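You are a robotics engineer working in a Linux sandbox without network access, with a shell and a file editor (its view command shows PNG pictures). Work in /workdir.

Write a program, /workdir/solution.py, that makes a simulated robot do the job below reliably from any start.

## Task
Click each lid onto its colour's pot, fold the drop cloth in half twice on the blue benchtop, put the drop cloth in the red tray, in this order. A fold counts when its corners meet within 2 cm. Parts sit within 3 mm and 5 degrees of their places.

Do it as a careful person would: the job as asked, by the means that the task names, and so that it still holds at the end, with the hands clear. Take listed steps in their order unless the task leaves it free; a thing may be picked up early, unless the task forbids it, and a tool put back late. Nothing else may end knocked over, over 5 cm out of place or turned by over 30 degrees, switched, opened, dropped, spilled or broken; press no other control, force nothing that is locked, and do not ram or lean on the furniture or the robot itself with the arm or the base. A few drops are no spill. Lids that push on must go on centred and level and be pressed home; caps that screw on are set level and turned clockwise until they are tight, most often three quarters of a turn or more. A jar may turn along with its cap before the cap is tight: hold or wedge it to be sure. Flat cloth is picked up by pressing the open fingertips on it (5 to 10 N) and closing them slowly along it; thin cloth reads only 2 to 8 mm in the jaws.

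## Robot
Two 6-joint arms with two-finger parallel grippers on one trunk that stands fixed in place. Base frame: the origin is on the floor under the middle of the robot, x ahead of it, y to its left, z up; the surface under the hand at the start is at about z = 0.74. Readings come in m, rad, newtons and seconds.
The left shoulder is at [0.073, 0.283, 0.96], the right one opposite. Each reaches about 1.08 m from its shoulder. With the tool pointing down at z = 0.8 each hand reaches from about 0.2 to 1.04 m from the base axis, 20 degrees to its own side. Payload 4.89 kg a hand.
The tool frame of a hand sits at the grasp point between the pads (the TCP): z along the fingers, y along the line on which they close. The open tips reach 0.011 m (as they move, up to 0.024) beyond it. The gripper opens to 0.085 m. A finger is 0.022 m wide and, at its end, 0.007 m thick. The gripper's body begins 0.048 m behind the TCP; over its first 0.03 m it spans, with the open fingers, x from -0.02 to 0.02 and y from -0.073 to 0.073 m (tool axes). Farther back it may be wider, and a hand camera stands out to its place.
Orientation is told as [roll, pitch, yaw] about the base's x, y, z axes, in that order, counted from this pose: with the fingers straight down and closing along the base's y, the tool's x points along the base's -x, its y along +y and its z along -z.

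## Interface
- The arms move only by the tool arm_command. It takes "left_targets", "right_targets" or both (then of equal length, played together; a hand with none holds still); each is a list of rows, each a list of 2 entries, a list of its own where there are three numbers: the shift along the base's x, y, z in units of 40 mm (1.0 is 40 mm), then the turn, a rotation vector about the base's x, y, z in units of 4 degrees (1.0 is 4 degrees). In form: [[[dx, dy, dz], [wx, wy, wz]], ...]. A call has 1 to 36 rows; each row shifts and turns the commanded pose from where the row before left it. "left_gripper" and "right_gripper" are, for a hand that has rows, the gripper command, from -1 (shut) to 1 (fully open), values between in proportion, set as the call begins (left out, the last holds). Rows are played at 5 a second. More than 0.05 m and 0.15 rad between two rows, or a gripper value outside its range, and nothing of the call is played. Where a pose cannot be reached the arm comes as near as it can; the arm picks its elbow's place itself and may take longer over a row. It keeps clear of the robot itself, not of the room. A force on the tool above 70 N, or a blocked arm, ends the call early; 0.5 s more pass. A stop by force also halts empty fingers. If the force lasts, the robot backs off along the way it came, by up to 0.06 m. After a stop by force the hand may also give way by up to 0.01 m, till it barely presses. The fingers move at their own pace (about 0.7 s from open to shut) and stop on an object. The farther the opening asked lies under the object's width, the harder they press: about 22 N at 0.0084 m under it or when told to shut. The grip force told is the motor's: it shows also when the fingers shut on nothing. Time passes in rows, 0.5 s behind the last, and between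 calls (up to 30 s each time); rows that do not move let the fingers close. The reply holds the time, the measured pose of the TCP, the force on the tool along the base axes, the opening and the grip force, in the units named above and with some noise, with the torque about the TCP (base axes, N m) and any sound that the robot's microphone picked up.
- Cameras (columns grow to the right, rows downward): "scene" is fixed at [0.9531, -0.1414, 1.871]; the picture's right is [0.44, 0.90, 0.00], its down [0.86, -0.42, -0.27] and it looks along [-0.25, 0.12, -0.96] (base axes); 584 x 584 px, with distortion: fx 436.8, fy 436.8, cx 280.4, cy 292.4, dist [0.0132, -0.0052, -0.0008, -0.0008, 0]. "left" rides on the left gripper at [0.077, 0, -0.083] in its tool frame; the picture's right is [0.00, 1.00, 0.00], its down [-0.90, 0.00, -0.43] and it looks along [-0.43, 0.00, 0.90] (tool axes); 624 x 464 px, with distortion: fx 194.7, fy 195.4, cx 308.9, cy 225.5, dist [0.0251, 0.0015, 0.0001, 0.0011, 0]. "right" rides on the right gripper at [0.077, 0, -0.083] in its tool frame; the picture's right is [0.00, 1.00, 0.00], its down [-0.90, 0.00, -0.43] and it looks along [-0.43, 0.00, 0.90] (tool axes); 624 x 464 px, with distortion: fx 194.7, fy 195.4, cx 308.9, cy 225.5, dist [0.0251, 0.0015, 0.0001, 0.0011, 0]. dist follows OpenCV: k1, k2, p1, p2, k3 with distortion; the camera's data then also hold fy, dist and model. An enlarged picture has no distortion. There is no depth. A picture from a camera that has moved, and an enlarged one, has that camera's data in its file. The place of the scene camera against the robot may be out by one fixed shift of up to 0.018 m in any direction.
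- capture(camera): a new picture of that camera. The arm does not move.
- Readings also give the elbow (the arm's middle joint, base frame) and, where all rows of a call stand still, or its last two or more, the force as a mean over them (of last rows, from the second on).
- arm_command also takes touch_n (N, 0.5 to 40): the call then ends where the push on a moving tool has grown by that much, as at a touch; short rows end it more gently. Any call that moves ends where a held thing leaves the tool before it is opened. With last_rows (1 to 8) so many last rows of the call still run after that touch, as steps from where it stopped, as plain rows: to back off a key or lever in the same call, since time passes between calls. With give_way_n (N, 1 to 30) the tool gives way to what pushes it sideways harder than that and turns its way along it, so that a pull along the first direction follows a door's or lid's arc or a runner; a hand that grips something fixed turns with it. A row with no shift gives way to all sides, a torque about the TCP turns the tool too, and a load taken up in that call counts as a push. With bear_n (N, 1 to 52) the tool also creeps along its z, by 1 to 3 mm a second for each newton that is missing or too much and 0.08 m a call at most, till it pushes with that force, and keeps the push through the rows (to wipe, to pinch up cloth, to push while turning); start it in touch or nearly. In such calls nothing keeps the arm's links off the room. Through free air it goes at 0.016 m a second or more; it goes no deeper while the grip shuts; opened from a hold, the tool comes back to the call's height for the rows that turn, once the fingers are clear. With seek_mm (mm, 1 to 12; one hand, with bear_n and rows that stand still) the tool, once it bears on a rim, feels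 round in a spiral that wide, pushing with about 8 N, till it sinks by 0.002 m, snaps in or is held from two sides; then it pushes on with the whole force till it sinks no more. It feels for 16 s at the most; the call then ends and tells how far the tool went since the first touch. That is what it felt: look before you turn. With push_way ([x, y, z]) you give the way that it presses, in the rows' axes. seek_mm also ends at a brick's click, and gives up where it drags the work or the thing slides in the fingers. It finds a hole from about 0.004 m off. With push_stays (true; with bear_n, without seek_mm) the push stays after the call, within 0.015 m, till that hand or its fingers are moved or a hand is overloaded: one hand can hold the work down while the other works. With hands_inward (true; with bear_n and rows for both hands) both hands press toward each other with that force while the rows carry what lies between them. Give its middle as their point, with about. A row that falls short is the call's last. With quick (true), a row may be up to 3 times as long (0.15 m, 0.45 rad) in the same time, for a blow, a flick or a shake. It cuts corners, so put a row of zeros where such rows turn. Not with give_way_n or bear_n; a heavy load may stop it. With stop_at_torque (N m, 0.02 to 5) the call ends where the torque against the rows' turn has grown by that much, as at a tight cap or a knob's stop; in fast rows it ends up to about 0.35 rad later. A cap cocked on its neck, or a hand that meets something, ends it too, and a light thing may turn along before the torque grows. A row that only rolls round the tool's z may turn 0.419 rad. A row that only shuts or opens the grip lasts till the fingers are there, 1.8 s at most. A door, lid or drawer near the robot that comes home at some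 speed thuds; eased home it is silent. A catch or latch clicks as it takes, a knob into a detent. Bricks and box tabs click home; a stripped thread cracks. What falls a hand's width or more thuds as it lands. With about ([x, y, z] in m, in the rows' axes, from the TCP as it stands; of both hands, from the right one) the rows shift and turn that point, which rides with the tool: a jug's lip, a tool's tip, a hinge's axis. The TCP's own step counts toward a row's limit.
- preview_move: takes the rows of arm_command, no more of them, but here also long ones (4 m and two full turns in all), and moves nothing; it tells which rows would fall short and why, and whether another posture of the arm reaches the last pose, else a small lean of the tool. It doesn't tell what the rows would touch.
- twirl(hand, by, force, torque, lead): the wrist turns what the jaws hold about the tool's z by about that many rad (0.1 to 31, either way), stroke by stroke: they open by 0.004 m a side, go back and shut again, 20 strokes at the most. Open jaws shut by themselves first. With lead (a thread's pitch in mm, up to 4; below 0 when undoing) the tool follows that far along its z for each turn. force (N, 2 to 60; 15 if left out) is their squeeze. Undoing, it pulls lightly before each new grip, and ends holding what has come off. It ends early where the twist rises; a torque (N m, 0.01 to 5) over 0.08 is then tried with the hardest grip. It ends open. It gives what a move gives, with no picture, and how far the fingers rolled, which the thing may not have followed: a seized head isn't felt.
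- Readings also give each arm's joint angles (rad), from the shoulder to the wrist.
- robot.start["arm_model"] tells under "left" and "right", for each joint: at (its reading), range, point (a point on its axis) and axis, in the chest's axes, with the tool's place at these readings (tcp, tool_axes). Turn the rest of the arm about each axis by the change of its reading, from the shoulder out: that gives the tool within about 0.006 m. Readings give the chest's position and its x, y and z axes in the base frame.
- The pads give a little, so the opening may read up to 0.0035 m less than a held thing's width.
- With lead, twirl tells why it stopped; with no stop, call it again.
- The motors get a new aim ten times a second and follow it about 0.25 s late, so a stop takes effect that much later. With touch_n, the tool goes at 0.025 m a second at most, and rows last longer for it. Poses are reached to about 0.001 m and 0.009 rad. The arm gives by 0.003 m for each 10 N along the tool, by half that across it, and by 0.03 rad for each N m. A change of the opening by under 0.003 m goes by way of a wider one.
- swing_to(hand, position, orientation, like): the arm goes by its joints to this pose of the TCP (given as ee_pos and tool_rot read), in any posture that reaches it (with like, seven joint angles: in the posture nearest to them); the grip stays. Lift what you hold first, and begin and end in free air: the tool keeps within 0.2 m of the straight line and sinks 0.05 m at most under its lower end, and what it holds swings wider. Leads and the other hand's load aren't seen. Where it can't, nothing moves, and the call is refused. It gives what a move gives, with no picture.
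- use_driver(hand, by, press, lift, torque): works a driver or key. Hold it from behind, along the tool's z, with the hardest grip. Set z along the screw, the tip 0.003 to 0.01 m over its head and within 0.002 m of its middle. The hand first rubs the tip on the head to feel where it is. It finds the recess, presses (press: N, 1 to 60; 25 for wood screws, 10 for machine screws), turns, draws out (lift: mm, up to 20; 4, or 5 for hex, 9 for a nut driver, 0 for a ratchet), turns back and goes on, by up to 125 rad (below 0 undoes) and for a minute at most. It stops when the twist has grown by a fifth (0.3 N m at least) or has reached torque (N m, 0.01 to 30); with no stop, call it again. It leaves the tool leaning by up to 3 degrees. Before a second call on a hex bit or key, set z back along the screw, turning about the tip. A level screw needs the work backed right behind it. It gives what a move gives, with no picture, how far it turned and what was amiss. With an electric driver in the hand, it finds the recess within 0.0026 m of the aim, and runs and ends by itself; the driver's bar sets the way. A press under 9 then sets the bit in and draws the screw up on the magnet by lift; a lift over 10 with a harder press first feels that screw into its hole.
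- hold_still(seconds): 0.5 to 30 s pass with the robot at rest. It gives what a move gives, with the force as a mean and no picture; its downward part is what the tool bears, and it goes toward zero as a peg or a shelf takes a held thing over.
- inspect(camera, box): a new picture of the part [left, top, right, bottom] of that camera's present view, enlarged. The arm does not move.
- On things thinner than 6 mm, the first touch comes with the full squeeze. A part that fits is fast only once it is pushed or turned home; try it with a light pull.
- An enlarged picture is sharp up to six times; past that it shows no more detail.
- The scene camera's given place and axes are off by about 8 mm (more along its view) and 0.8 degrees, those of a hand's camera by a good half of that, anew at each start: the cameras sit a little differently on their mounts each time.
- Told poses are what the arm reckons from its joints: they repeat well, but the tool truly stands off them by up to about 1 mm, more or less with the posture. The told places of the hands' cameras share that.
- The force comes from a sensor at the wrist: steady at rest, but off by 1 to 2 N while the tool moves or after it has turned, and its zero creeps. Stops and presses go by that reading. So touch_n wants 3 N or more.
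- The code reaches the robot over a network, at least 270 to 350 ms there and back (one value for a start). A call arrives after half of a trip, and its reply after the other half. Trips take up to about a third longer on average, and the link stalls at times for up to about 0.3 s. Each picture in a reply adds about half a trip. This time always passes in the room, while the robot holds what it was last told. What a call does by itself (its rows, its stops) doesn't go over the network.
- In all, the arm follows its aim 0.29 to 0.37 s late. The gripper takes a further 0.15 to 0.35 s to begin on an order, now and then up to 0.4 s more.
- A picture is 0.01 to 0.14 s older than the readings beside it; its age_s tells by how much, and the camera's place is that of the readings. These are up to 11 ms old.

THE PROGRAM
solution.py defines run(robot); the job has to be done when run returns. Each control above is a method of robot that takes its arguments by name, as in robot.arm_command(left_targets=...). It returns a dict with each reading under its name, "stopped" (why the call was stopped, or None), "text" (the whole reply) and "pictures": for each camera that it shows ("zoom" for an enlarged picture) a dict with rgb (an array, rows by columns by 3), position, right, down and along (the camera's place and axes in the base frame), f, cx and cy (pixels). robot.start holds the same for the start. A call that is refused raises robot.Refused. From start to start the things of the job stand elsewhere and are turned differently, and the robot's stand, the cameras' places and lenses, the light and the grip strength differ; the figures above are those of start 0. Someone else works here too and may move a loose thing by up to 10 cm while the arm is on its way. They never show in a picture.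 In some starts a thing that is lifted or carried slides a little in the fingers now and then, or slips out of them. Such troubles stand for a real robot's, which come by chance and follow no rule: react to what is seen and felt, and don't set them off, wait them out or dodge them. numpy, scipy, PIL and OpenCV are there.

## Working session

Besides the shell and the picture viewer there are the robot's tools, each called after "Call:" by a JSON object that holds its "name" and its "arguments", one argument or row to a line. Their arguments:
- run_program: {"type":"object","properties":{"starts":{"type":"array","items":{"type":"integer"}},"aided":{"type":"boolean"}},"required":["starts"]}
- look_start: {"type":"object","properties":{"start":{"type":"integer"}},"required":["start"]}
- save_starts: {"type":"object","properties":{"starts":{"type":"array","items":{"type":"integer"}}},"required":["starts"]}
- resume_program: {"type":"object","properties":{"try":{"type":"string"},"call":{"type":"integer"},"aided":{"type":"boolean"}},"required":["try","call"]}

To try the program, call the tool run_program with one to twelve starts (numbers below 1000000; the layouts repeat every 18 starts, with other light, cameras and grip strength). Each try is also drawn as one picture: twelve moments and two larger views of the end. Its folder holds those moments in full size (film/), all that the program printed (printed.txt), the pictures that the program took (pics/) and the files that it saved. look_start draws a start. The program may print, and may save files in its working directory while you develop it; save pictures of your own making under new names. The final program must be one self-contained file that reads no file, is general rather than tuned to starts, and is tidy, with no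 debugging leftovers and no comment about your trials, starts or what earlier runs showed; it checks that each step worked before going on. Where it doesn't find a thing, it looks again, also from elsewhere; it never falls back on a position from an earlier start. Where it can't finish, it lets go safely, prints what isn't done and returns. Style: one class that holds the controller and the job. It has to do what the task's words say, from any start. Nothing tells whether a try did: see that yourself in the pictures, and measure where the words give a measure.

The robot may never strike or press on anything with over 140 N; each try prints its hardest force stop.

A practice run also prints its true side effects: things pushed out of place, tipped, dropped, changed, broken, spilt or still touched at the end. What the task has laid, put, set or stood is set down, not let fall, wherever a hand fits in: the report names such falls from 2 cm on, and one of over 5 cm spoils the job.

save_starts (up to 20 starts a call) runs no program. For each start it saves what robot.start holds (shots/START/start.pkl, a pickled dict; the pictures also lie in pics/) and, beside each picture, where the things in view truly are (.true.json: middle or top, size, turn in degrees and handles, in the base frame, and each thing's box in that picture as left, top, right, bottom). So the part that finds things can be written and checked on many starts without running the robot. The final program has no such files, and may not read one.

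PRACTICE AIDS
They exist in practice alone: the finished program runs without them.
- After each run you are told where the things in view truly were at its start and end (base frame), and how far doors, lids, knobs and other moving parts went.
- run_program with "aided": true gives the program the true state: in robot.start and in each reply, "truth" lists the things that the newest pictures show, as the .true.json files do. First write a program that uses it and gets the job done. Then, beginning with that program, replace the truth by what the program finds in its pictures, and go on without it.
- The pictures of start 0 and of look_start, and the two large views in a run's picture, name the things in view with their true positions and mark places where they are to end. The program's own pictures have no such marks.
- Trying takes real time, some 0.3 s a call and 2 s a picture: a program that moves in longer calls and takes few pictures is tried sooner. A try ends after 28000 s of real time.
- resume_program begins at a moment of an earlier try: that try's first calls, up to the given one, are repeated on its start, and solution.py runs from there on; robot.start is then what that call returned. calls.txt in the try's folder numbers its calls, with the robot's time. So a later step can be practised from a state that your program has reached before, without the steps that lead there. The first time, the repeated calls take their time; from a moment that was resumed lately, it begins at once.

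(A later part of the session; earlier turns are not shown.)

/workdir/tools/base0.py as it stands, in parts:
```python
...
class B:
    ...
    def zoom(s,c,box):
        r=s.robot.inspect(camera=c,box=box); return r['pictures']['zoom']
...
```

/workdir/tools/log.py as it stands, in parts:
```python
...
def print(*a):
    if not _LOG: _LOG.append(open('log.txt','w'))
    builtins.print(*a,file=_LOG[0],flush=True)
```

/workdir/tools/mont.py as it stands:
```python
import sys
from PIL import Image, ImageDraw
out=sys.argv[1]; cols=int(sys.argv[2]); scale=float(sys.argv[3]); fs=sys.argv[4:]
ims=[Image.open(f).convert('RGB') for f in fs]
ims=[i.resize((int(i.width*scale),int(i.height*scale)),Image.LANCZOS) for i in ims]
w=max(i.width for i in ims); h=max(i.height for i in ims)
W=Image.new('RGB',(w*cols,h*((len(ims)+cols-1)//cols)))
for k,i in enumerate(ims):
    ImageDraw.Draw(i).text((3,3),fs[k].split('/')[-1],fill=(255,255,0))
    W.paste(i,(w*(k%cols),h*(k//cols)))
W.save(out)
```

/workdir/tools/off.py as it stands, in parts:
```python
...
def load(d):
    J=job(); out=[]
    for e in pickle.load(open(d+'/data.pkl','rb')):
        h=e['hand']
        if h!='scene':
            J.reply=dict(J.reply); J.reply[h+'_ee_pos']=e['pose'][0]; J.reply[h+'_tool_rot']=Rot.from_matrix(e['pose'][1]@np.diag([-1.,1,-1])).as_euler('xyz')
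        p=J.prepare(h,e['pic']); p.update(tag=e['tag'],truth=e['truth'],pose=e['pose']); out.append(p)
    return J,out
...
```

```bash
cd /workdir && grep -B5 "=> scoop" runs/082_*/log.txt | cut -c1-200; ./py - <<'E'
import cv2, glob, numpy as np
I=[cv2.imread(glob.glob('runs/%03d_*/laid.png'%n)[0]) for n in range(77,83)]
cv2.imwrite('/tmp/m2.png',np.vstack([np.hstack(I[:3]),np.hstack(I[3:])]))
E
```

```text
4 407.6  r n13 [0.5255, -0.1334, 0.7533] F[-0.4, -3.9, -1.3] g0 op 0.0605 
5 411.4 {'touch_n': 6} r n14 [0.5721, -0.1335, 0.753] F[-3.0, -0.2, -1.5] g0 op 0.0609 stopped in row 14 (right hand): the force on the tool changed by as much as was asked; the commanded pose now lie
6 412.5  r n1 [0.5677, -0.1332, 0.7531] F[-0.1, 0.4, -0.8] g0 op 0.0605 
7 414.3  r n4 [0.5669, -0.1334, 0.7713] F[-0.5, 0.0, -0.8] g0 op 0.0605 
8 417.3  r n6 [0.5674, -0.1338, 0.7713] F[-0.5, -0.1, -0.8] g23 op 0.0044 
=> scoop None 
```

View /tmp/m2.png

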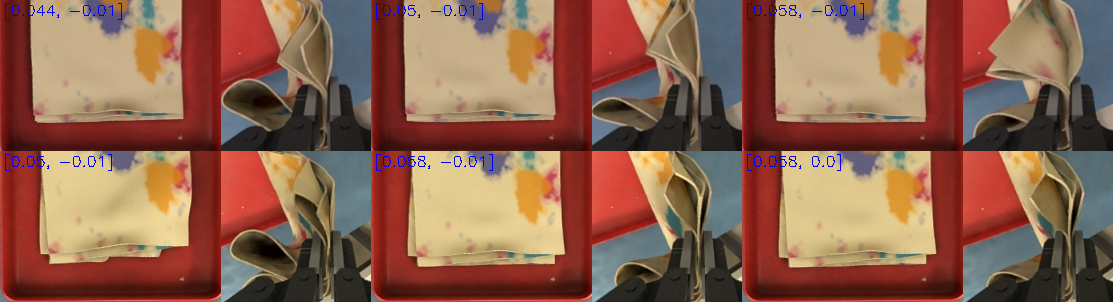

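```bash
cd /workdir && ./mk && cp solution.py keep/final_v3.py && rm -rf keep/src_v3 && cp -r src keep/src_v3 && diff keep/final_v2.py solution.py; md5sum solution.py
```

```text
1071 solution.py
955c955
<         def pose(lean, back, rise):
---
>         def pose(lean, back):
957c957
<             return edge - back * X + rise * Z + axes @ [0, opening / 2, 0.005], axes
---
>             return edge - back * X - 0.022 * Z + axes @ [0, opening / 2, 0.005], axes
959,962c959,963
<         lean = self.first_in_reach(hand, lambda lean: pose(lean, 0.075, -0.022), range(65, 40, -5))
<         self.travel({hand: pose(lean, 0.055, -0.022)}, opening)
<         self.move({hand: pose(lean, 0.004, -0.022)}, step=0.01, rest=1)
<         self.move({hand: pose(lean, 0.004, -0.003)}, step=0.005)
---
>         lean = self.first_in_reach(hand, lambda lean: pose(lean, 0.075), range(65, 40, -5))
>         self.travel({hand: pose(lean, 0.055)}, opening)
>         if not self.move({hand: pose(lean, 0.004)}, step=0.004, rest=1, touch_n=6):
>             self.move(self.shifted([hand], -0.005 * X))
>         self.move(self.shifted([hand], 0.019 * Z), step=0.005)
976c977
<                 return place, turn(Z, heading(u) - 8 * askew) @ turn(Y, -lean) @ attitude(-90)
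---
>                 return place, turn(Z, heading(u) - 300 * off_middle * askew) @ turn(Y, -lean) @ attitude(-90)
990c991
<         hand, overhang, from_corner = "right", 0.02, 0.05
---
>         hand, overhang, from_corner = "right", 0.02, 0.058
fbd3174d63004937c6ef8390c36f6584  solution.py
```

Call:
{"name": "run_program", "arguments": {
  "starts": [4000,4001,4002,4003,4004,4005,4006,4007,4008,4009,4010,4011]
}}

```text
start 4000: the program ran to its end; ended at 452 s after 237 calls; force stops 0; side effects: none; picture: runs/083_start4000/film.png
truly, at the start (base frame, m): red pot lid middle [0.662, -0.08, 0.746], turned 175.0 degrees; orange pot lid middle [0.764, 0.048, 0.746], turned -22.0 degrees; yellow pot lid middle [0.69, 0.306, 0.746], turned -178.0 degrees; green pot lid middle [0.752, 0.407, 0.746], turned 5.0 degrees; blue pot lid middle [0.789, 0.262, 0.746], turned -117.0 degrees; purple pot lid middle [0.78, 0.122, 0.746], turned -44.0 degrees; pink pot lid middle [0.715, 0.149, 0.746], turned -86.0 degrees; black pot lid middle [0.646, 0.145, 0.746], turned 93.0 degrees; drop cloth middle [0.864, -0.172, 0.741], its own corners [[0.701, 0.016, 0.741], [0.728, -0.38, 0.741], [1.025, -0.356, 0.741], [0.998, 0.031, 0.741]], 100% lying open; blue benchtop top [0.985, -0.15, 0.74], turned 0.0 degrees; cloth tray top [0.792, -0.543, 0.744], turned -86.0 degrees
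truly, at the end (base frame, m): red pot lid middle [0.885, 0.277, 0.774], turned 175.0 degrees; orange pot lid middle [0.885, 0.217, 0.774], turned 58.0 degrees; yellow pot lid middle [0.886, 0.157, 0.774], turned -178.0 degrees; green pot lid middle [0.886, 0.097, 0.774], turned 5.0 degrees; blue pot lid middle [0.945, 0.278, 0.774], turned -116.0 degrees; purple pot lid middle [0.945, 0.218, 0.774], turned -43.0 degrees; pink pot lid middle [0.946, 0.158, 0.774], turned -86.0 degrees; black pot lid middle [0.946, 0.098, 0.774], turned 93.0 degrees; drop cloth middle [0.785, -0.534, 0.747], its own corners [[0.683, -0.47, 0.749], [0.684, -0.47, 0.746], [0.685, -0.474, 0.745], [0.688, -0.47, 0.752]], 26% lying open; blue benchtop top [0.985, -0.15, 0.74], turned 0.0 degrees; cloth tray top [0.792, -0.543, 0.744], turned -86.0 degrees
The lids are on, and the cloth lies folded twice in the tray.

start 4001: the program ran to its end; ended at 438 s after 232 calls; force stops 0; side effects: none; picture: runs/083_start4001/film.png
truly, at the start (base frame, m): red pot lid middle [0.696, 0.315, 0.746], turned 10.0 degrees; orange pot lid middle [0.708, 0.169, 0.746], turned -164.0 degrees; yellow pot lid middle [0.767, 0.398, 0.746], turned -180.0 degrees; green pot lid middle [0.868, 0.454, 0.746], turned -116.0 degrees; blue pot lid middle [0.638, 0.214, 0.746], turned -34.0 degrees; purple pot lid middle [0.635, 0.136, 0.746], turned 88.0 degrees; pink pot lid middle [0.643, 0.423, 0.746], turned 16.0 degrees; black pot lid middle [0.629, 0.296, 0.746], turned 21.0 degrees; drop cloth middle [0.819, -0.074, 0.741], its own corners [[0.667, 0.123, 0.741], [0.672, -0.274, 0.741], [0.969, -0.267, 0.741], [0.964, 0.121, 0.741]], 99% lying open; blue benchtop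 top [0.935, -0.05, 0.74], turned 0.0 degrees; cloth tray top [0.815, -0.475, 0.744], turned -100.0 degrees; paint pot set middle [0.865, 0.285, 0.758], turned -90.0 degrees
truly, at the end (base frame, m): red pot lid middle [0.835, 0.38, 0.774], turned 10.0 degrees; orange pot lid middle [0.835, 0.32, 0.774], turned -163.0 degrees; yellow pot lid middle [0.835, 0.26, 0.774], turned -168.0 degrees; green pot lid middle [0.836, 0.2, 0.774], turned -46.0 degrees; blue pot lid middle [0.895, 0.38, 0.774], turned -33.0 degrees; purple pot lid middle [0.895, 0.32, 0.774], turned 89.0 degrees; pink pot lid middle [0.895, 0.26, 0.774], turned 17.0 degrees; black pot lid middle [0.896, 0.2, 0.774], turned 22.0 degrees; drop cloth middle [0.813, -0.468, 0.747], its own corners [[0.731, -0.38, 0.749], [0.73, -0.383, 0.747], [0.73, -0.386, 0.745], [0.736, -0.382, 0.751]], 27% lying open; blue benchtop top [0.935, -0.05, 0.74], turned 0.0 degrees; cloth tray top [0.815, -0.475, 0.744], turned -100.0 degrees
The lids are on, and the cloth lies folded twice in the tray.

start 4002: the program ran to its end; ended at 443 s after 233 calls; force stops 0; side effects: none; picture: runs/083_start4002/film.png
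truly, at the start (base frame, m): red pot lid middle [0.958, 0.501, 0.746], turned -121.0 degrees; orange pot lid middle [0.794, 0.367, 0.746], turned 89.0 degrees; yellow pot lid middle [0.735, 0.36, 0.746], turned 92.0 degrees; green pot lid middle [0.788, 0.285, 0.746], turned -145.0 degrees; blue pot lid middle [0.789, 0.167, 0.746], turned 76.0 degrees; purple pot lid middle [0.708, 0.227, 0.746], turned -22.0 degrees; pink pot lid middle [0.785, 0.428, 0.746], turned -6.0 degrees; black pot lid middle [0.662, 0.347, 0.746], turned 48.0 degrees; drop cloth middle [0.903, -0.096, 0.741], its own corners [[0.735, 0.087, 0.741], [0.773, -0.308, 0.741], [1.069, -0.276, 0.741], [1.031, 0.11, 0.741]], 100% lying open; blue benchtop top [0.985, -0.05, 0.74], turned 0.0 degrees; cloth tray top [0.873, -0.472, 0.744], turned -88.0 degrees
truly, at the end (base frame, m): red pot lid middle [0.886, 0.373, 0.774], turned -121.0 degrees; orange pot lid middle [0.886, 0.313, 0.774], turned 39.0 degrees; yellow pot lid middle [0.886, 0.253, 0.774], turned 92.0 degrees; green pot lid middle [0.886, 0.193, 0.774], turned -145.0 degrees; blue pot lid middle [0.946, 0.373, 0.774], turned 77.0 degrees; purple pot lid middle [0.946, 0.313, 0.774], turned -23.0 degrees; pink pot lid middle [0.946, 0.253, 0.774], turned -6.0 degrees; black pot lid middle [0.946, 0.193, 0.774], turned 48.0 degrees; drop cloth middle [0.866, -0.463, 0.747], its own corners [[0.766, -0.396, 0.748], [0.767, -0.396, 0.746], [0.768, -0.399, 0.745], [0.771, -0.396, 0.751]], 26% lying open; blue benchtop top [0.985, -0.05, 0.74], turned 0.0 degrees; cloth tray top [0.873, -0.472, 0.744], turned -88.0 degrees
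The lids are on, and the cloth lies folded twice in the tray.

start 4003: the program ran to its end; ended at 512 s after 260 calls; force stops 0; side effects: none; picture: runs/083_start4003/film.png
truly, at the start (base frame, m): red pot lid middle [0.851, 0.255, 0.746], turned -33.0 degrees; orange pot lid middle [0.722, 0.448, 0.746], turned -126.0 degrees; yellow pot lid middle [0.737, 0.597, 0.746], turned -170.0 degrees; green pot lid middle [0.84, 0.377, 0.746], turned 168.0 degrees; blue pot lid middle [0.778, 0.25, 0.746], turned -9.0 degrees; purple pot lid middle [0.713, 0.27, 0.746], turned 172.0 degrees; pink pot lid middle [0.854, 0.442, 0.746], turned -5.0 degrees; black pot lid middle [0.805, 0.559, 0.746], turned -32.0 degrees; drop cloth middle [0.882, 0.008, 0.741], its own corners [[0.717, 0.194, 0.741], [0.749, -0.202, 0.741], [1.045, -0.174, 0.741], [1.013, 0.212, 0.741]], 100% lying open; blue benchtop top [1.035, 0.05, 0.74], turned 0.0 degrees; cloth tray top [0.92, -0.372, 0.744], turned -107.0 degrees
truly, at the end (base frame, m): red pot lid middle [0.932, 0.478, 0.774], turned -33.0 degrees; orange pot lid middle [0.932, 0.418, 0.774], turned -127.0 degrees; yellow pot lid middle [0.932, 0.358, 0.774], turned -170.0 degrees; green pot lid middle [0.932, 0.298, 0.774], turned 138.0 degrees; blue pot lid middle [0.992, 0.478, 0.774], turned -9.0 degrees; purple pot lid middle [0.992, 0.418, 0.774], turned 172.0 degrees; pink pot lid middle [0.992, 0.358, 0.774], turned -5.0 degrees; black pot lid middle [0.992, 0.298, 0.774], turned -31.0 degrees; drop cloth middle [0.916, -0.367, 0.748], its own corners [[0.842, -0.273, 0.752], [0.85, -0.268, 0.746], [0.846, -0.273, 0.745], [0.85, -0.274, 0.754]], 26% lying open; blue benchtop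 top [1.035, 0.05, 0.74], turned 0.0 degrees; cloth tray top [0.92, -0.372, 0.744], turned -107.0 degrees
The lids are on, and the cloth lies folded twice in the tray.

start 4004: the program ran to its end; ended at 442 s after 232 calls; force stops 0; side effects: none; picture: runs/083_start4004/film.png
truly, at the start (base frame, m): red pot lid middle [0.75, 0.335, 0.746], turned 8.0 degrees; orange pot lid middle [0.667, 0.346, 0.746], turned 110.0 degrees; yellow pot lid middle [0.639, 0.487, 0.746], turned -50.0 degrees; green pot lid middle [0.744, 0.454, 0.746], turned 30.0 degrees; blue pot lid middle [0.719, 0.536, 0.746], turned 115.0 degrees; purple pot lid middle [0.684, 0.255, 0.746], turned 57.0 degrees; pink pot lid middle [0.924, 0.596, 0.746], turned 174.0 degrees; black pot lid middle [0.599, 0.23, 0.746], turned 4.0 degrees; drop cloth middle [0.764, 0.006, 0.741], its own corners [[0.602, 0.194, 0.741], [0.628, -0.202, 0.741], [0.925, -0.178, 0.741], [0.898, 0.208, 0.741]], 100% lying open; blue benchtop top [0.935, 0.05, 0.74], turned 0.0 degrees; cloth tray top [0.785, -0.374, 0.744], turned -104.0 degrees; paint pot set middle [0.865, 0.385, 0.758], turned -90.0 degrees
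truly, at the end (base frame, m): red pot lid middle [0.836, 0.474, 0.774], turned 8.0 degrees; orange pot lid middle [0.835, 0.414, 0.774], turned 110.0 degrees; yellow pot lid middle [0.835, 0.354, 0.774], turned -50.0 degrees; green pot lid middle [0.835, 0.294, 0.774], turned 30.0 degrees; blue pot lid middle [0.896, 0.474, 0.774], turned 114.0 degrees; purple pot lid middle [0.895, 0.414, 0.774], turned 56.0 degrees; pink pot lid middle [0.895, 0.354, 0.774], turned 174.0 degrees; black pot lid middle [0.895, 0.294, 0.774], turned 44.0 degrees; drop cloth middle [0.782, -0.364, 0.747], its own corners [[0.705, -0.272, 0.749], [0.705, -0.273, 0.747], [0.706, -0.276, 0.745], [0.707, -0.275, 0.752]], 26% lying open; blue benchtop top [0.935, 0.05, 0.74], turned 0.0 degrees; cloth tray top [0.786, -0.374, 0.744], turned -104.0 degrees
The lids are on, and the cloth lies folded twice in the tray.

start 4005: the program ran to its end; ended at 500 s after 256 calls; force stops 0; side effects: none; picture: runs/083_start4005/film.png
truly, at the start (base frame, m): red pot lid middle [0.739, 0.282, 0.746], turned 44.0 degrees; orange pot lid middle [0.662, 0.086, 0.746], turned -109.0 degrees; yellow pot lid middle [0.607, 0.192, 0.746], turned 15.0 degrees; green pot lid middle [0.834, 0.391, 0.746], turned 146.0 degrees; blue pot lid middle [0.638, 0.279, 0.746], turned -44.0 degrees; purple pot lid middle [0.764, 0.169, 0.746], turned 1.0 degrees; pink pot lid middle [0.751, 0.443, 0.746], turned 40.0 degrees; black pot lid middle [0.751, 0.08, 0.746], turned -91.0 degrees; drop cloth middle [0.82, -0.191, 0.741], its own corners [[0.651, -0.009, 0.741], [0.692, -0.404, 0.741], [0.987, -0.37, 0.741], [0.947, 0.016, 0.741]], 100% lying open; blue benchtop top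 [0.935, -0.15, 0.74], turned 0.0 degrees; cloth tray top [0.876, -0.541, 0.744], turned -86.0 degrees; paint pot set middle [0.865, 0.185, 0.758], turned -90.0 degrees
truly, at the end (base frame, m): red pot lid middle [0.831, 0.274, 0.774], turned 45.0 degrees; orange pot lid middle [0.832, 0.214, 0.774], turned -108.0 degrees; yellow pot lid middle [0.833, 0.154, 0.774], turned 16.0 degrees; green pot lid middle [0.833, 0.094, 0.774], turned 146.0 degrees; blue pot lid middle [0.891, 0.275, 0.774], turned -44.0 degrees; purple pot lid middle [0.892, 0.215, 0.774], turned 1.0 degrees; pink pot lid middle [0.893, 0.155, 0.774], turned 41.0 degrees; black pot lid middle [0.893, 0.095, 0.774], turned -90.0 degrees; drop cloth middle [0.871, -0.536, 0.747], its own corners [[0.773, -0.467, 0.749], [0.772, -0.469, 0.747], [0.771, -0.474, 0.745], [0.777, -0.47, 0.751]], 26% lying open; blue benchtop top [0.935, -0.15, 0.74], turned 0.0 degrees; cloth tray top [0.876, -0.541, 0.744], turned -86.0 degrees
The lids are on, and the cloth lies folded twice in the tray.

start 4006: the program ran to its end; ended at 526 s after 264 calls; force stops 0; side effects: none; picture: runs/083_start4006/film.png
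truly, at the start (base frame, m): red pot lid middle [0.843, 0.256, 0.746], turned -10.0 degrees; orange pot lid middle [0.772, 0.198, 0.746], turned -2.0 degrees; yellow pot lid middle [0.763, 0.435, 0.746], turned -83.0 degrees; green pot lid middle [0.847, 0.441, 0.746], turned 105.0 degrees; blue pot lid middle [0.959, 0.529, 0.746], turned -135.0 degrees; purple pot lid middle [0.711, 0.19, 0.746], turned -4.0 degrees; pink pot lid middle [0.739, 0.508, 0.746], turned -122.0 degrees; black pot lid middle [0.864, 0.357, 0.746], turned -118.0 degrees; drop cloth middle [0.917, -0.023, 0.741], its own corners [[0.755, 0.166, 0.741], [0.78, -0.23, 0.741], [1.077, -0.208, 0.741], [1.052, 0.179, 0.741]], 100% lying open; blue benchtop top [1.035, 0.0, 0.74], turned 0.0 degrees; cloth tray top [0.886, -0.409, 0.744], turned -81.0 degrees
truly, at the end (base frame, m): red pot lid middle [0.936, 0.424, 0.774], turned -10.0 degrees; orange pot lid middle [0.936, 0.364, 0.774], turned 48.0 degrees; yellow pot lid middle [0.936, 0.304, 0.774], turned -82.0 degrees; green pot lid middle [0.936, 0.244, 0.774], turned 104.0 degrees; blue pot lid middle [0.996, 0.424, 0.774], turned -135.0 degrees; purple pot lid middle [0.996, 0.364, 0.774], turned -5.0 degrees; pink pot lid middle [0.996, 0.304, 0.774], turned -121.0 degrees; black pot lid middle [0.996, 0.244, 0.774], turned -118.0 degrees; drop cloth middle [0.878, -0.406, 0.748], its own corners [[0.776, -0.345, 0.75], [0.774, -0.347, 0.746], [0.773, -0.352, 0.745], [0.773, -0.361, 0.75]], 26% lying open; blue benchtop top [1.035, 0.0, 0.74], turned 0.0 degrees; cloth tray top [0.886, -0.409, 0.744], turned -81.0 degrees
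The lids are on, and the cloth lies folded twice in the tray.

start 4007: the program ran to its end; ended at 555 s after 273 calls; force stops 0; side effects: none; picture: runs/083_start4007/film.png
truly, at the start (base frame, m): red pot lid middle [0.76, 0.223, 0.746], turned 19.0 degrees; orange pot lid middle [0.807, 0.299, 0.746], turned -18.0 degrees; yellow pot lid middle [0.677, 0.225, 0.746], turned -80.0 degrees; green pot lid middle [0.687, 0.435, 0.746], turned -104.0 degrees; blue pot lid middle [0.664, 0.297, 0.746], turned -4.0 degrees; purple pot lid middle [0.744, 0.308, 0.746], turned -179.0 degrees; pink pot lid middle [0.785, 0.443, 0.746], turned -18.0 degrees; black pot lid middle [0.789, 0.529, 0.746], turned 45.0 degrees; drop cloth middle [0.85, -0.028, 0.741], its own corners [[0.687, 0.16, 0.741], [0.715, -0.236, 0.741], [1.011, -0.212, 0.741], [0.984, 0.174, 0.741]], 100% lying open; blue benchtop top [0.985, 0.0, 0.74], turned 0.0 degrees; cloth tray top [0.845, -0.408, 0.744], turned -114.0 degrees
truly, at the end (base frame, m): red pot lid middle [0.886, 0.43, 0.774], turned 21.0 degrees; orange pot lid middle [0.886, 0.37, 0.774], turned -18.0 degrees; yellow pot lid middle [0.887, 0.31, 0.774], turned -79.0 degrees; green pot lid middle [0.887, 0.25, 0.774], turned -101.0 degrees; blue pot lid middle [0.946, 0.43, 0.774], turned -2.0 degrees; purple pot lid middle [0.946, 0.37, 0.774], turned -178.0 degrees; pink pot lid middle [0.947, 0.31, 0.774], turned -18.0 degrees; black pot lid middle [0.947, 0.25, 0.774], turned 45.0 degrees; drop cloth middle [0.847, -0.396, 0.747], its own corners [[0.784, -0.293, 0.749], [0.783, -0.294, 0.746], [0.784, -0.297, 0.745], [0.789, -0.297, 0.751]], 26% lying open; blue benchtop top [0.985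, 0.0, 0.74], turned 0.0 degrees; cloth tray top [0.845, -0.408, 0.744], turned -114.0 degrees
The lids are on, and the cloth lies folded twice in the tray.

start 4008: the program ran to its end; ended at 443 s after 237 calls; force stops 0; side effects: none; picture: runs/083_start4008/film.png
truly, at the start (base frame, m): red pot lid middle [0.695, 0.322, 0.746], turned -108.0 degrees; orange pot lid middle [0.636, 0.142, 0.746], turned -159.0 degrees; yellow pot lid middle [0.665, 0.409, 0.746], turned -71.0 degrees; green pot lid middle [0.711, 0.251, 0.746], turned -22.0 degrees; blue pot lid middle [0.634, 0.214, 0.746], turned 66.0 degrees; purple pot lid middle [0.71, 0.105, 0.746], turned -48.0 degrees; pink pot lid middle [0.93, 0.445, 0.746], turned 13.0 degrees; black pot lid middle [0.63, 0.28, 0.746], turned -4.0 degrees; drop cloth middle [0.764, -0.133, 0.741], its own corners [[0.592, 0.047, 0.741], [0.639, -0.348, 0.741], [0.934, -0.309, 0.741], [0.887, 0.076, 0.741]], 100% lying open; blue benchtop top [0.935, -0.1, 0.74], turned 0.0 degrees; cloth tray top [0.875, -0.538, 0.744], turned -99.0 degrees; paint pot set middle [0.865, 0.235, 0.758], turned -90.0 degrees
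truly, at the end (base frame, m): red pot lid middle [0.834, 0.325, 0.774], turned -107.0 degrees; orange pot lid middle [0.834, 0.265, 0.774], turned -158.0 degrees; yellow pot lid middle [0.834, 0.205, 0.774], turned -70.0 degrees; green pot lid middle [0.835, 0.145, 0.774], turned -22.0 degrees; blue pot lid middle [0.894, 0.325, 0.774], turned 66.0 degrees; purple pot lid middle [0.894, 0.265, 0.774], turned -8.0 degrees; pink pot lid middle [0.894, 0.205, 0.774], turned 14.0 degrees; black pot lid middle [0.895, 0.145, 0.774], turned 36.0 degrees; drop cloth middle [0.873, -0.534, 0.747], its own corners [[0.791, -0.451, 0.75], [0.789, -0.447, 0.747], [0.789, -0.45, 0.745], [0.795, -0.451, 0.752]], 26% lying open; blue benchtop top [0.935, -0.1, 0.74], turned 0.0 degrees; cloth tray top [0.875, -0.538, 0.744], turned -99.0 degrees
The lids are on, and the cloth lies folded twice in the tray.

start 4009: the program ran to its end; ended at 457 s after 233 calls; force stops 0; side effects: none; picture: runs/083_start4009/film.png
truly, at the start (base frame, m): red pot lid middle [0.615, 0.26, 0.746], turned -79.0 degrees; orange pot lid middle [0.63, 0.364, 0.746], turned -10.0 degrees; yellow pot lid middle [0.632, 0.433, 0.746], turned 131.0 degrees; green pot lid middle [0.631, 0.529, 0.746], turned 51.0 degrees; blue pot lid middle [0.739, 0.294, 0.746], turned -99.0 degrees; purple pot lid middle [0.707, 0.2, 0.746], turned 118.0 degrees; pink pot lid middle [0.727, 0.376, 0.746], turned -140.0 degrees; black pot lid middle [0.775, 0.532, 0.746], turned 120.0 degrees; drop cloth middle [0.786, -0.043, 0.741], its own corners [[0.622, 0.144, 0.741], [0.652, -0.252, 0.741], [0.948, -0.227, 0.741], [0.919, 0.16, 0.741]], 100% lying open; blue benchtop top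 [0.935, 0.0, 0.74], turned 0.0 degrees; cloth tray top [0.896, -0.389, 0.744], turned -111.0 degrees; paint pot set middle [0.865, 0.335, 0.758], turned -90.0 degrees
truly, at the end (base frame, m): red pot lid middle [0.835, 0.418, 0.774], turned -79.0 degrees; orange pot lid middle [0.837, 0.358, 0.774], turned -49.0 degrees; yellow pot lid middle [0.838, 0.298, 0.774], turned 132.0 degrees; green pot lid middle [0.839, 0.238, 0.774], turned 50.0 degrees; blue pot lid middle [0.895, 0.419, 0.774], turned -99.0 degrees; purple pot lid middle [0.897, 0.359, 0.774], turned 120.0 degrees; pink pot lid middle [0.898, 0.299, 0.774], turned -139.0 degrees; black pot lid middle [0.899, 0.239, 0.774], turned 120.0 degrees; drop cloth middle [0.892, -0.38, 0.747], its own corners [[0.829, -0.279, 0.749], [0.83, -0.278, 0.746], [0.828, -0.281, 0.745], [0.833, -0.281, 0.751]], 26% lying open; blue benchtop top [0.935, 0.0, 0.74], turned 0.0 degrees; cloth tray top [0.896, -0.389, 0.744], turned -111.0 degrees
The lids are on, and the cloth lies folded twice in the tray.

start 4010: the program ran to its end; ended at 603 s after 322 calls; force stops 0; side effects: none; picture: runs/083_start4010/film.png
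truly, at the start (base frame, m): red pot lid middle [0.742, 0.259, 0.746], turned 114.0 degrees; orange pot lid middle [0.763, 0.097, 0.746], turned 101.0 degrees; yellow pot lid middle [0.658, 0.442, 0.746], turned -97.0 degrees; green pot lid middle [0.741, 0.189, 0.746], turned 13.0 degrees; blue pot lid middle [0.64, 0.093, 0.746], turned 123.0 degrees; purple pot lid middle [0.65, 0.207, 0.746], turned 177.0 degrees; pink pot lid middle [0.733, 0.358, 0.746], turned -9.0 degrees; black pot lid middle [0.659, 0.317, 0.746], turned -163.0 degrees; drop cloth middle [0.826, -0.143, 0.741], its own corners [[0.664, 0.045, 0.741], [0.69, -0.351, 0.741], [0.987, -0.328, 0.741], [0.96, 0.059, 0.741]], 100% lying open; blue benchtop top [0.935, -0.1, 0.74], turned 0.0 degrees; cloth tray top [0.842, -0.507, 0.744], turned -88.0 degrees; paint pot set middle [0.865, 0.235, 0.758], turned -90.0 degrees
truly, at the end (base frame, m): red pot lid middle [0.836, 0.326, 0.774], turned 123.0 degrees; orange pot lid middle [0.837, 0.266, 0.774], turned 101.0 degrees; yellow pot lid middle [0.837, 0.206, 0.774], turned -100.0 degrees; green pot lid middle [0.837, 0.146, 0.774], turned 10.0 degrees; blue pot lid middle [0.896, 0.326, 0.774], turned 116.0 degrees; purple pot lid middle [0.897, 0.266, 0.774], turned 177.0 degrees; pink pot lid middle [0.897, 0.206, 0.774], turned -9.0 degrees; black pot lid middle [0.897, 0.146, 0.774], turned -163.0 degrees; drop cloth middle [0.838, -0.506, 0.747], its own corners [[0.739, -0.442, 0.75], [0.741, -0.434, 0.746], [0.74, -0.438, 0.745], [0.744, -0.44, 0.752]], 27% lying open; blue benchtop top [0.935, -0.1, 0.74], turned 0.0 degrees; cloth tray top [0.842, -0.507, 0.744], turned -88.0 degrees
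Looking again, since a lid slipped out of the fingers.
Looking again, since a lid slipped out of the fingers.
The lids are on, and the cloth lies folded twice in the tray.

start 4011: the program ran to its end; ended at 471 s after 237 calls; force stops 0; side effects: none; picture: runs/083_start4011/film.png
truly, at the start (base frame, m): red pot lid middle [0.674, 0.118, 0.746], turned 93.0 degrees; orange pot lid middle [0.615, 0.143, 0.746], turned -4.0 degrees; yellow pot lid middle [0.648, 0.213, 0.746], turned -69.0 degrees; green pot lid middle [0.607, 0.009, 0.746], turned 169.0 degrees; blue pot lid middle [0.76, 0.204, 0.746], turned 113.0 degrees; purple pot lid middle [0.744, 0.104, 0.746], turned 33.0 degrees; pink pot lid middle [0.685, 0.421, 0.746], turned 78.0 degrees; black pot lid middle [0.701, 0.3, 0.746], turned 46.0 degrees; drop cloth middle [0.809, -0.193, 0.741], its own corners [[0.642, -0.009, 0.741], [0.678, -0.404, 0.741], [0.974, -0.374, 0.741], [0.938, 0.013, 0.741]], 100% lying open; blue benchtop top [0.935, -0.15, 0.74], turned 0.0 degrees; cloth tray top [0.853, -0.557, 0.744], turned -88.0 degrees; paint pot set middle [0.865, 0.185, 0.758], turned -90.0 degrees
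truly, at the end (base frame, m): red pot lid middle [0.833, 0.28, 0.774], turned 98.0 degrees; orange pot lid middle [0.833, 0.22, 0.774], turned -4.0 degrees; yellow pot lid middle [0.833, 0.16, 0.774], turned -69.0 degrees; green pot lid middle [0.833, 0.1, 0.774], turned 169.0 degrees; blue pot lid middle [0.893, 0.28, 0.774], turned 112.0 degrees; purple pot lid middle [0.893, 0.22, 0.774], turned 33.0 degrees; pink pot lid middle [0.893, 0.16, 0.774], turned 78.0 degrees; black pot lid middle [0.893, 0.1, 0.774], turned 46.0 degrees; drop cloth middle [0.844, -0.551, 0.747], its own corners [[0.745, -0.485, 0.749], [0.745, -0.483, 0.746], [0.746, -0.487, 0.745], [0.747, -0.488, 0.752]], 26% lying open; blue benchtop top [0.935, -0.15, 0.74], turned 0.0 degrees; cloth tray top [0.853, -0.557, 0.744], turned -88.0 degrees
The lids are on, and the cloth lies folded twice in the tray.
```

```bash
cd /workdir && md5sum solution.py && python3 - <<'E'
import numpy as np, itertools
C={4000:[[683,-470,749],[684,-470,746],[685,-474,745],[688,-470,752]],
4001:[[731,-380,749],[730,-383,747],[730,-386,745],[736,-382,751]],
4002:[[766,-396,748],[767,-396,746],[768,-399,745],[771,-396,751]],
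4003:[[842,-273,752],[850,-268,746],[846,-273,745],[850,-274,754]],
4004:[[705,-272,749],[705,-273,747],[706,-276,745],[707,-275,752]],
4005:[[773,-467,749],[772,-469,747],[771,-474,745],[777,-470,751]],
4006:[[776,-345,750],[774,-347,746],[773,-352,745],[773,-361,750]],
4007:[[784,-293,749],[783,-294,746],[784,-297,745],[789,-297,751]],
4008:[[791,-451,750],[789,-447,747],[789,-450,745],[795,-451,752]],
4009:[[829,-279,749],[830,-278,746],[828,-281,745],[833,-281,751]],
4010:[[739,-442,750],[741,-434,746],[740,-438,745],[744,-440,752]],
4011:[[745,-485,749],[745,-483,746],[746,-487,745],[747,-488,752]]}
print({k: round(float(max(np.linalg.norm(a-b) for a,b in itertools.combinations(np.array(c),2))),1) for k,c in C.items()})
E
./py tools/mont.py /tmp/m.png 4 0.55 $(for d in runs/083_*; do ls $d/pics/*zoom.png | tail -1; done)
```

```text
fbd3174d63004937c6ef8390c36f6584  solution.py
{4000: 8.6, 4001: 9.4, 4002: 7.3, 4003: 11.2, 4004: 7.1, 4005: 9.4, 4006: 16.3, 4007: 8.4, 4008: 9.3, 4009: 7.8, 4010: 9.2, 4011: 8.1}
```

View /tmp/m.png

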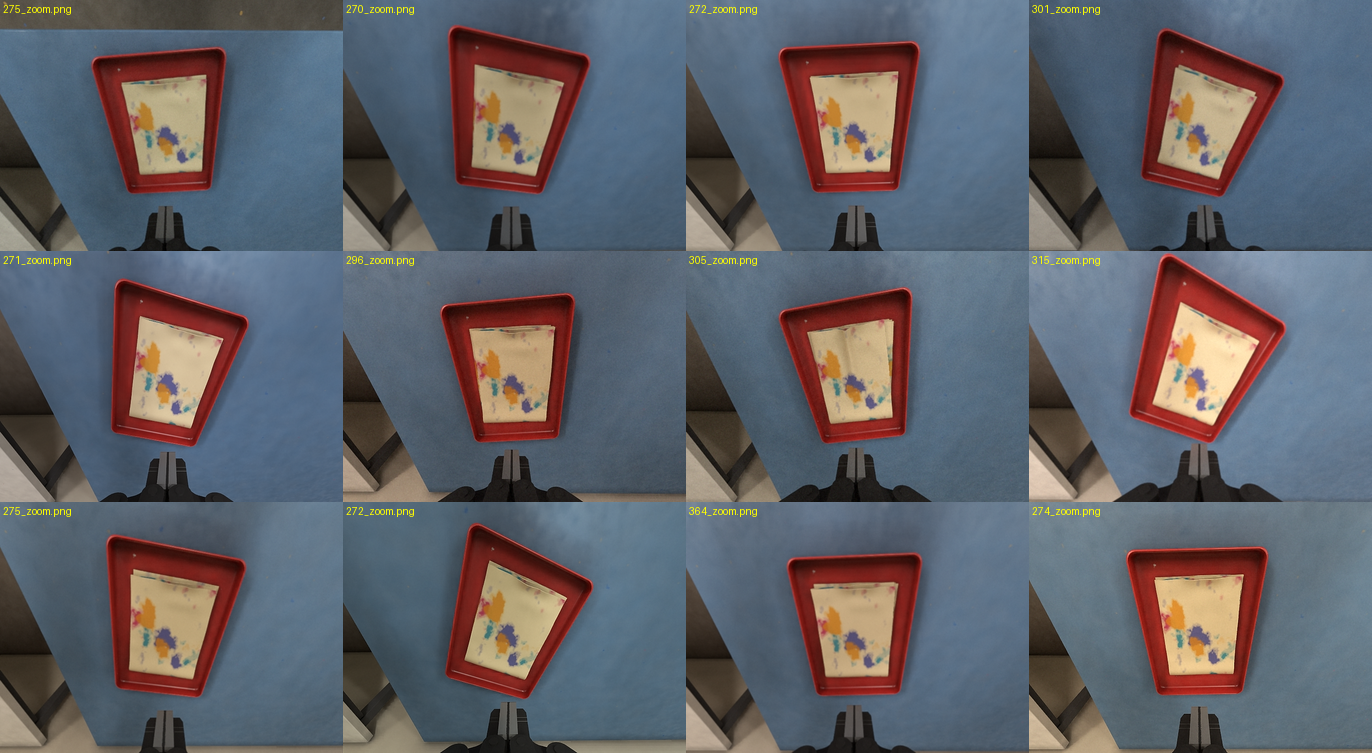

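Call:
{"name": "run_program", "arguments": {
  "starts": [4012,4013,4014,4015,4016,4017]
}}

```text
start 4012: the program ran to its end; ended at 470 s after 252 calls; force stops 0; side effects: none; picture: runs/084_start4012/film.png
truly, at the start (base frame, m): red pot lid middle [0.755, 0.17, 0.746], turned 15.0 degrees; orange pot lid middle [0.613, 0.212, 0.746], turned -37.0 degrees; yellow pot lid middle [0.673, 0.071, 0.746], turned -12.0 degrees; green pot lid middle [0.853, 0.376, 0.746], turned 32.0 degrees; blue pot lid middle [0.65, 0.139, 0.746], turned -169.0 degrees; purple pot lid middle [0.747, 0.067, 0.746], turned 25.0 degrees; pink pot lid middle [0.677, 0.398, 0.746], turned 114.0 degrees; black pot lid middle [0.771, 0.346, 0.746], turned 65.0 degrees; drop cloth middle [0.784, -0.201, 0.741], its own corners [[0.62, -0.014, 0.741], [0.65, -0.41, 0.741], [0.946, -0.384, 0.741], [0.917, 0.002, 0.741]], 100% lying open; blue benchtop top [0.935, -0.15, 0.74], turned 0.0 degrees; cloth tray top [0.762, -0.546, 0.744], turned -91.0 degrees; paint pot set middle [0.865, 0.185, 0.758], turned -90.0 degrees
truly, at the end (base frame, m): red pot lid middle [0.837, 0.275, 0.774], turned 12.0 degrees; orange pot lid middle [0.837, 0.215, 0.774], turned -37.0 degrees; yellow pot lid middle [0.837, 0.155, 0.774], turned -2.0 degrees; green pot lid middle [0.836, 0.095, 0.774], turned 31.0 degrees; blue pot lid middle [0.897, 0.275, 0.774], turned -169.0 degrees; purple pot lid middle [0.897, 0.215, 0.774], turned 25.0 degrees; pink pot lid middle [0.897, 0.155, 0.774], turned 113.0 degrees; black pot lid middle [0.896, 0.095, 0.774], turned 65.0 degrees; drop cloth middle [0.76, -0.541, 0.747], its own corners [[0.665, -0.469, 0.748], [0.665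, -0.468, 0.746], [0.666, -0.472, 0.745], [0.668, -0.472, 0.751]], 26% lying open; blue benchtop top [0.935, -0.15, 0.74], turned 0.0 degrees; cloth tray top [0.762, -0.546, 0.744], turned -91.0 degrees; red tray middle [0.762, -0.546, 0.755], turned -91.0 degrees
The lids are on, and the cloth lies folded twice in the tray.

start 4013: the program ran to its end; ended at 518 s after 263 calls; force stops 0; side effects: none; picture: runs/084_start4013/film.png
truly, at the start (base frame, m): red pot lid middle [0.703, 0.392, 0.746], turned -44.0 degrees; orange pot lid middle [0.669, 0.252, 0.746], turned 4.0 degrees; yellow pot lid middle [0.617, 0.329, 0.746], turned 27.0 degrees; green pot lid middle [0.866, 0.49, 0.746], turned 170.0 degrees; blue pot lid middle [0.617, 0.458, 0.746], turned 9.0 degrees; purple pot lid middle [0.61, 0.232, 0.746], turned -93.0 degrees; pink pot lid middle [0.695, 0.148, 0.746], turned -22.0 degrees; black pot lid middle [0.688, 0.321, 0.746], turned 22.0 degrees; drop cloth middle [0.86, -0.08, 0.741], its own corners [[0.703, 0.113, 0.741], [0.718, -0.284, 0.741], [1.015, -0.269, 0.741], [1.0, 0.118, 0.741]], 100% lying open; blue benchtop top [0.935, -0.05, 0.74], turned 0.0 degrees; cloth tray top [0.788, -0.458, 0.744], turned -91.0 degrees; red tray middle [0.788, -0.458, 0.755], turned -91.0 degrees
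truly, at the end (base frame, m): red pot lid middle [0.837, 0.372, 0.774], turned -44.0 degrees; orange pot lid middle [0.838, 0.312, 0.774], turned 15.0 degrees; yellow pot lid middle [0.838, 0.252, 0.774], turned 33.0 degrees; green pot lid middle [0.838, 0.192, 0.774], turned 170.0 degrees; blue pot lid middle [0.897, 0.372, 0.774], turned 9.0 degrees; purple pot lid middle [0.898, 0.312, 0.774], turned -96.0 degrees; pink pot lid middle [0.898, 0.252, 0.774], turned 9.0 degrees; black pot lid middle [0.898, 0.192, 0.774], turned -8.0 degrees; drop cloth middle [0.782, -0.458, 0.747], its own corners [[0.686, -0.391, 0.75], [0.688, -0.382, 0.747], [0.686, -0.385, 0.745], [0.69, -0.392, 0.752]], 27% lying open; blue benchtop top [0.935, -0.05, 0.74], turned 0.0 degrees; cloth tray top [0.788, -0.458, 0.744], turned -91.0 degrees
Looking again, since a lid slipped out of the fingers.
The lids are on, and the cloth lies folded twice in the tray.

start 4014: the program ran to its end; ended at 467 s after 238 calls; force stops 0; side effects: none; picture: runs/084_start4014/film.png
truly, at the start (base frame, m): red pot lid middle [0.819, 0.471, 0.746], turned -1.0 degrees; orange pot lid middle [0.697, 0.293, 0.746], turned 41.0 degrees; yellow pot lid middle [0.697, 0.366, 0.746], turned -90.0 degrees; green pot lid middle [0.643, 0.457, 0.746], turned 13.0 degrees; blue pot lid middle [0.675, 0.161, 0.746], turned -11.0 degrees; purple pot lid middle [0.75, 0.219, 0.746], turned -176.0 degrees; pink pot lid middle [0.603, 0.186, 0.746], turned -2.0 degrees; black pot lid middle [0.613, 0.299, 0.746], turned 55.0 degrees; drop cloth middle [0.773, -0.071, 0.741], its own corners [[0.633, 0.135, 0.741], [0.614, -0.262, 0.741], [0.911, -0.273, 0.741], [0.93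, 0.115, 0.741]], 100% lying open; blue benchtop top [0.935, -0.05, 0.74], turned 0.0 degrees; cloth tray top [0.765, -0.428, 0.744], turned -79.0 degrees; red tray middle [0.765, -0.428, 0.755], turned -79.0 degrees; paint pot set middle [0.865, 0.285, 0.758], turned -90.0 degrees
truly, at the end (base frame, m): red pot lid middle [0.837, 0.375, 0.774], turned 0.0 degrees; orange pot lid middle [0.837, 0.315, 0.774], turned 42.0 degrees; yellow pot lid middle [0.838, 0.255, 0.774], turned -96.0 degrees; green pot lid middle [0.839, 0.195, 0.774], turned 13.0 degrees; blue pot lid middle [0.897, 0.375, 0.774], turned -91.0 degrees; purple pot lid middle [0.897, 0.315, 0.774], turned -176.0 degrees; pink pot lid middle [0.898, 0.255, 0.774], turned -1.0 degrees; black pot lid middle [0.899, 0.195, 0.774], turned 55.0 degrees; drop cloth middle [0.762, -0.423, 0.748], its own corners [[0.656, -0.37, 0.75], [0.655, -0.371, 0.747], [0.655, -0.372, 0.745], [0.661, -0.367, 0.752]], 26% lying open; blue benchtop top [0.935, -0.05, 0.74], turned 0.0 degrees; cloth tray top [0.765, -0.428, 0.744], turned -79.0 degrees
The lids are on, and the cloth lies folded twice in the tray.

start 4015: the program ran to its end; ended at 427 s after 232 calls; force stops 0; side effects: none; picture: runs/084_start4015/film.png
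truly, at the start (base frame, m): red pot lid middle [0.741, 0.264, 0.746], turned 4.0 degrees; orange pot lid middle [0.611, 0.209, 0.746], turned -29.0 degrees; yellow pot lid middle [0.692, 0.331, 0.746], turned -31.0 degrees; green pot lid middle [0.667, 0.42, 0.746], turned -95.0 degrees; blue pot lid middle [0.74, 0.511, 0.746], turned -67.0 degrees; purple pot lid middle [0.765, 0.349, 0.746], turned -170.0 degrees; pink pot lid middle [0.822, 0.455, 0.746], turned 171.0 degrees; black pot lid middle [0.596, 0.325, 0.746], turned -121.0 degrees; drop cloth middle [0.79, -0.09, 0.741], its own corners [[0.638, 0.107, 0.741], [0.643, -0.29, 0.741], [0.94, -0.283, 0.741], [0.935, 0.105, 0.741]], 100% lying open; blue benchtop top [0.935, -0.05, 0.74], turned 0.0 degrees; cloth tray top [0.901, -0.447, 0.744], turned -88.0 degrees; paint pot set middle [0.865, 0.285, 0.758], turned -90.0 degrees
truly, at the end (base frame, m): red pot lid middle [0.836, 0.377, 0.774], turned 3.0 degrees; orange pot lid middle [0.835, 0.317, 0.774], turned -28.0 degrees; yellow pot lid middle [0.835, 0.257, 0.774], turned -32.0 degrees; green pot lid middle [0.834, 0.197, 0.774], turned -99.0 degrees; blue pot lid middle [0.896, 0.376, 0.774], turned -67.0 degrees; purple pot lid middle [0.895, 0.316, 0.774], turned -170.0 degrees; pink pot lid middle [0.895, 0.256, 0.774], turned -150.0 degrees; black pot lid middle [0.894, 0.196, 0.774], turned -121.0 degrees; drop cloth middle [0.894, -0.443, 0.747], its own corners [[0.796, -0.373, 0.748], [0.797, -0.372, 0.747], [0.798, -0.377, 0.745], [0.8, -0.373, 0.751]], 26% lying open; blue benchtop top [0.935, -0.05, 0.74], turned 0.0 degrees; cloth tray top [0.901, -0.447, 0.744], turned -88.0 degrees
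The lids are on, and the cloth lies folded twice in the tray.

start 4016: the program ran to its end; ended at 504 s after 264 calls; force stops 0; side effects: none; picture: runs/084_start4016/film.png
truly, at the start (base frame, m): red pot lid middle [0.639, 0.242, 0.746], turned -157.0 degrees; orange pot lid middle [0.628, 0.095, 0.746], turned -38.0 degrees; yellow pot lid middle [0.73, 0.422, 0.746], turned 99.0 degrees; green pot lid middle [0.717, 0.207, 0.746], turned -4.0 degrees; blue pot lid middle [0.673, 0.307, 0.746], turned 178.0 degrees; purple pot lid middle [0.757, 0.108, 0.746], turned 43.0 degrees; pink pot lid middle [0.751, 0.289, 0.746], turned -94.0 degrees; black pot lid middle [0.608, 0.177, 0.746], turned 8.0 degrees; drop cloth middle [0.8, -0.178, 0.741], its own corners [[0.637, 0.01, 0.741], [0.665, -0.386, 0.741], [0.961, -0.362, 0.741], [0.934, 0.024, 0.741]], 100% lying open; blue benchtop top [0.935, -0.15, 0.74], turned 0.0 degrees; cloth tray top [0.89, -0.566, 0.744], turned -109.0 degrees; paint pot set middle [0.865, 0.185, 0.758], turned -90.0 degrees
truly, at the end (base frame, m): red pot lid middle [0.833, 0.278, 0.774], turned -167.0 degrees; orange pot lid middle [0.833, 0.218, 0.774], turned -45.0 degrees; yellow pot lid middle [0.834, 0.158, 0.774], turned 99.0 degrees; green pot lid middle [0.834, 0.098, 0.774], turned -3.0 degrees; blue pot lid middle [0.893, 0.278, 0.774], turned 178.0 degrees; purple pot lid middle [0.893, 0.218, 0.774], turned 43.0 degrees; pink pot lid middle [0.894, 0.158, 0.774], turned -94.0 degrees; black pot lid middle [0.894, 0.098, 0.774], turned 8.0 degrees; drop cloth middle [0.885, -0.561, 0.747], its own corners [[0.813, -0.467, 0.75], [0.818, -0.462, 0.746], [0.817, -0.465, 0.745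], [0.819, -0.467, 0.752]], 26% lying open; blue benchtop top [0.935, -0.15, 0.74], turned 0.0 degrees; cloth tray top [0.89, -0.566, 0.744], turned -109.0 degrees
Looking again, since a lid slipped out of the fingers.
The lids are on, and the cloth lies folded twice in the tray.

start 4017: the program ran to its end; ended at 768 s after 398 calls; force stops 0; side effects: none; picture: runs/084_start4017/film.png
truly, at the start (base frame, m): red pot lid middle [0.689, 0.402, 0.746], turned 82.0 degrees; orange pot lid middle [0.714, 0.278, 0.746], turned -178.0 degrees; yellow pot lid middle [0.73, 0.563, 0.746], turned 91.0 degrees; green pot lid middle [0.81, 0.42, 0.746], turned 16.0 degrees; blue pot lid middle [0.893, 0.595, 0.746], turned 149.0 degrees; purple pot lid middle [0.81, 0.294, 0.746], turned 0.0 degrees; pink pot lid middle [0.78, 0.498, 0.746], turned -158.0 degrees; black pot lid middle [0.658, 0.166, 0.746], turned 108.0 degrees; drop cloth middle [0.863, 0.008, 0.741], its own corners [[0.706, 0.201, 0.741], [0.721, -0.196, 0.741], [1.018, -0.181, 0.741], [1.003, 0.206, 0.741]], 100% lying open; blue benchtop top [0.985, 0.05, 0.74], turned 0.0 degrees; cloth tray top [0.959, -0.366, 0.744], turned -94.0 degrees
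truly, at the end (base frame, m): red pot lid middle [0.885, 0.48, 0.774], turned 81.0 degrees; orange pot lid middle [0.884, 0.42, 0.774], turned -177.0 degrees; yellow pot lid middle [0.884, 0.36, 0.774], turned 91.0 degrees; green pot lid middle [0.884, 0.3, 0.774], turned 16.0 degrees; blue pot lid middle [0.945, 0.48, 0.774], turned 150.0 degrees; purple pot lid middle [0.944, 0.42, 0.774], turned 0.0 degrees; pink pot lid middle [0.944, 0.36, 0.774], turned -157.0 degrees; black pot lid middle [0.944, 0.3, 0.774], turned 108.0 degrees; drop cloth middle [0.952, -0.362, 0.747], its own corners [[0.86, -0.286, 0.75], [0.862, -0.283, 0.747], [0.862, -0.286, 0.745], [0.863, -0.287, 0.752]], 26% lying open; blue benchtop top [0.985, 0.05, 0.74], turned 0.0 degrees; cloth tray top [0.959, -0.366, 0.744], turned -94.0 degrees
The lids are on, and the cloth lies folded twice in the tray.
```

```bash
cd /workdir && ./py - <<'E'
import cv2, glob, json, numpy as np
fs=sorted(glob.glob('runs/084_start4017/pics/*zoom.png'))
out=[]
for f in fs:
    j=json.load(open(f[:-3]+'json')); p=j.get('position')
    out.append('%s:%d,%d,%d'%(f.split('/')[-1][:3],*(100*np.array(p)).round()))
print(' '.join(out))
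E
```

```text
004:115,14,186 008:80,0,99 011:80,8,90 015:82,16,99 021:80,0,99 024:80,-8,90 028:82,-16,99 034:115,14,186 035:115,14,186 039:59,40,89 045:82,48,88 056:61,28,89 062:82,42,88 073:63,56,89 079:82,36,88 089:71,42,89 095:82,30,88 104:79,60,89 110:88,48,88 120:68,50,89 126:88,36,88 135:71,30,89 141:88,42,88 150:55,17,89 153:115,14,186 154:115,14,186 157:55,17,89 159:115,14,186 160:115,14,186 164:55,17,89 166:115,14,186 167:115,14,186 168:115,14,186 171:88,25,92 175:84,31,92 178:88,37,92 188:115,14,186 189:115,14,186 190:115,14,186 194:88,25,92 197:84,31,92 200:88,37,92 210:115,14,186 211:115,14,186 212:115,14,186 216:88,25,92 219:84,31,92 222:88,37,92 232:115,14,186 233:115,14,186 234:115,14,186 237:88,25,92 241:84,31,92 244:88,37,92 254:115,14,186 255:115,14,186 256:115,14,186 259:88,25,92 262:84,31,92 266:88,37,92 278:67,47,114 281:67,5,114 284:56,17,89 290:88,30,88 297:115,14,186 298:115,14,186 301:84,-37,108 306:74,1,108 320:78,26,96 321:78,-22,95 330:62,2,108 352:62,18,108 363:62,18,108 374:62,18,108 401:62,12,108 411:66,10,102 436:84,-37,108 445:83,-37,108
```

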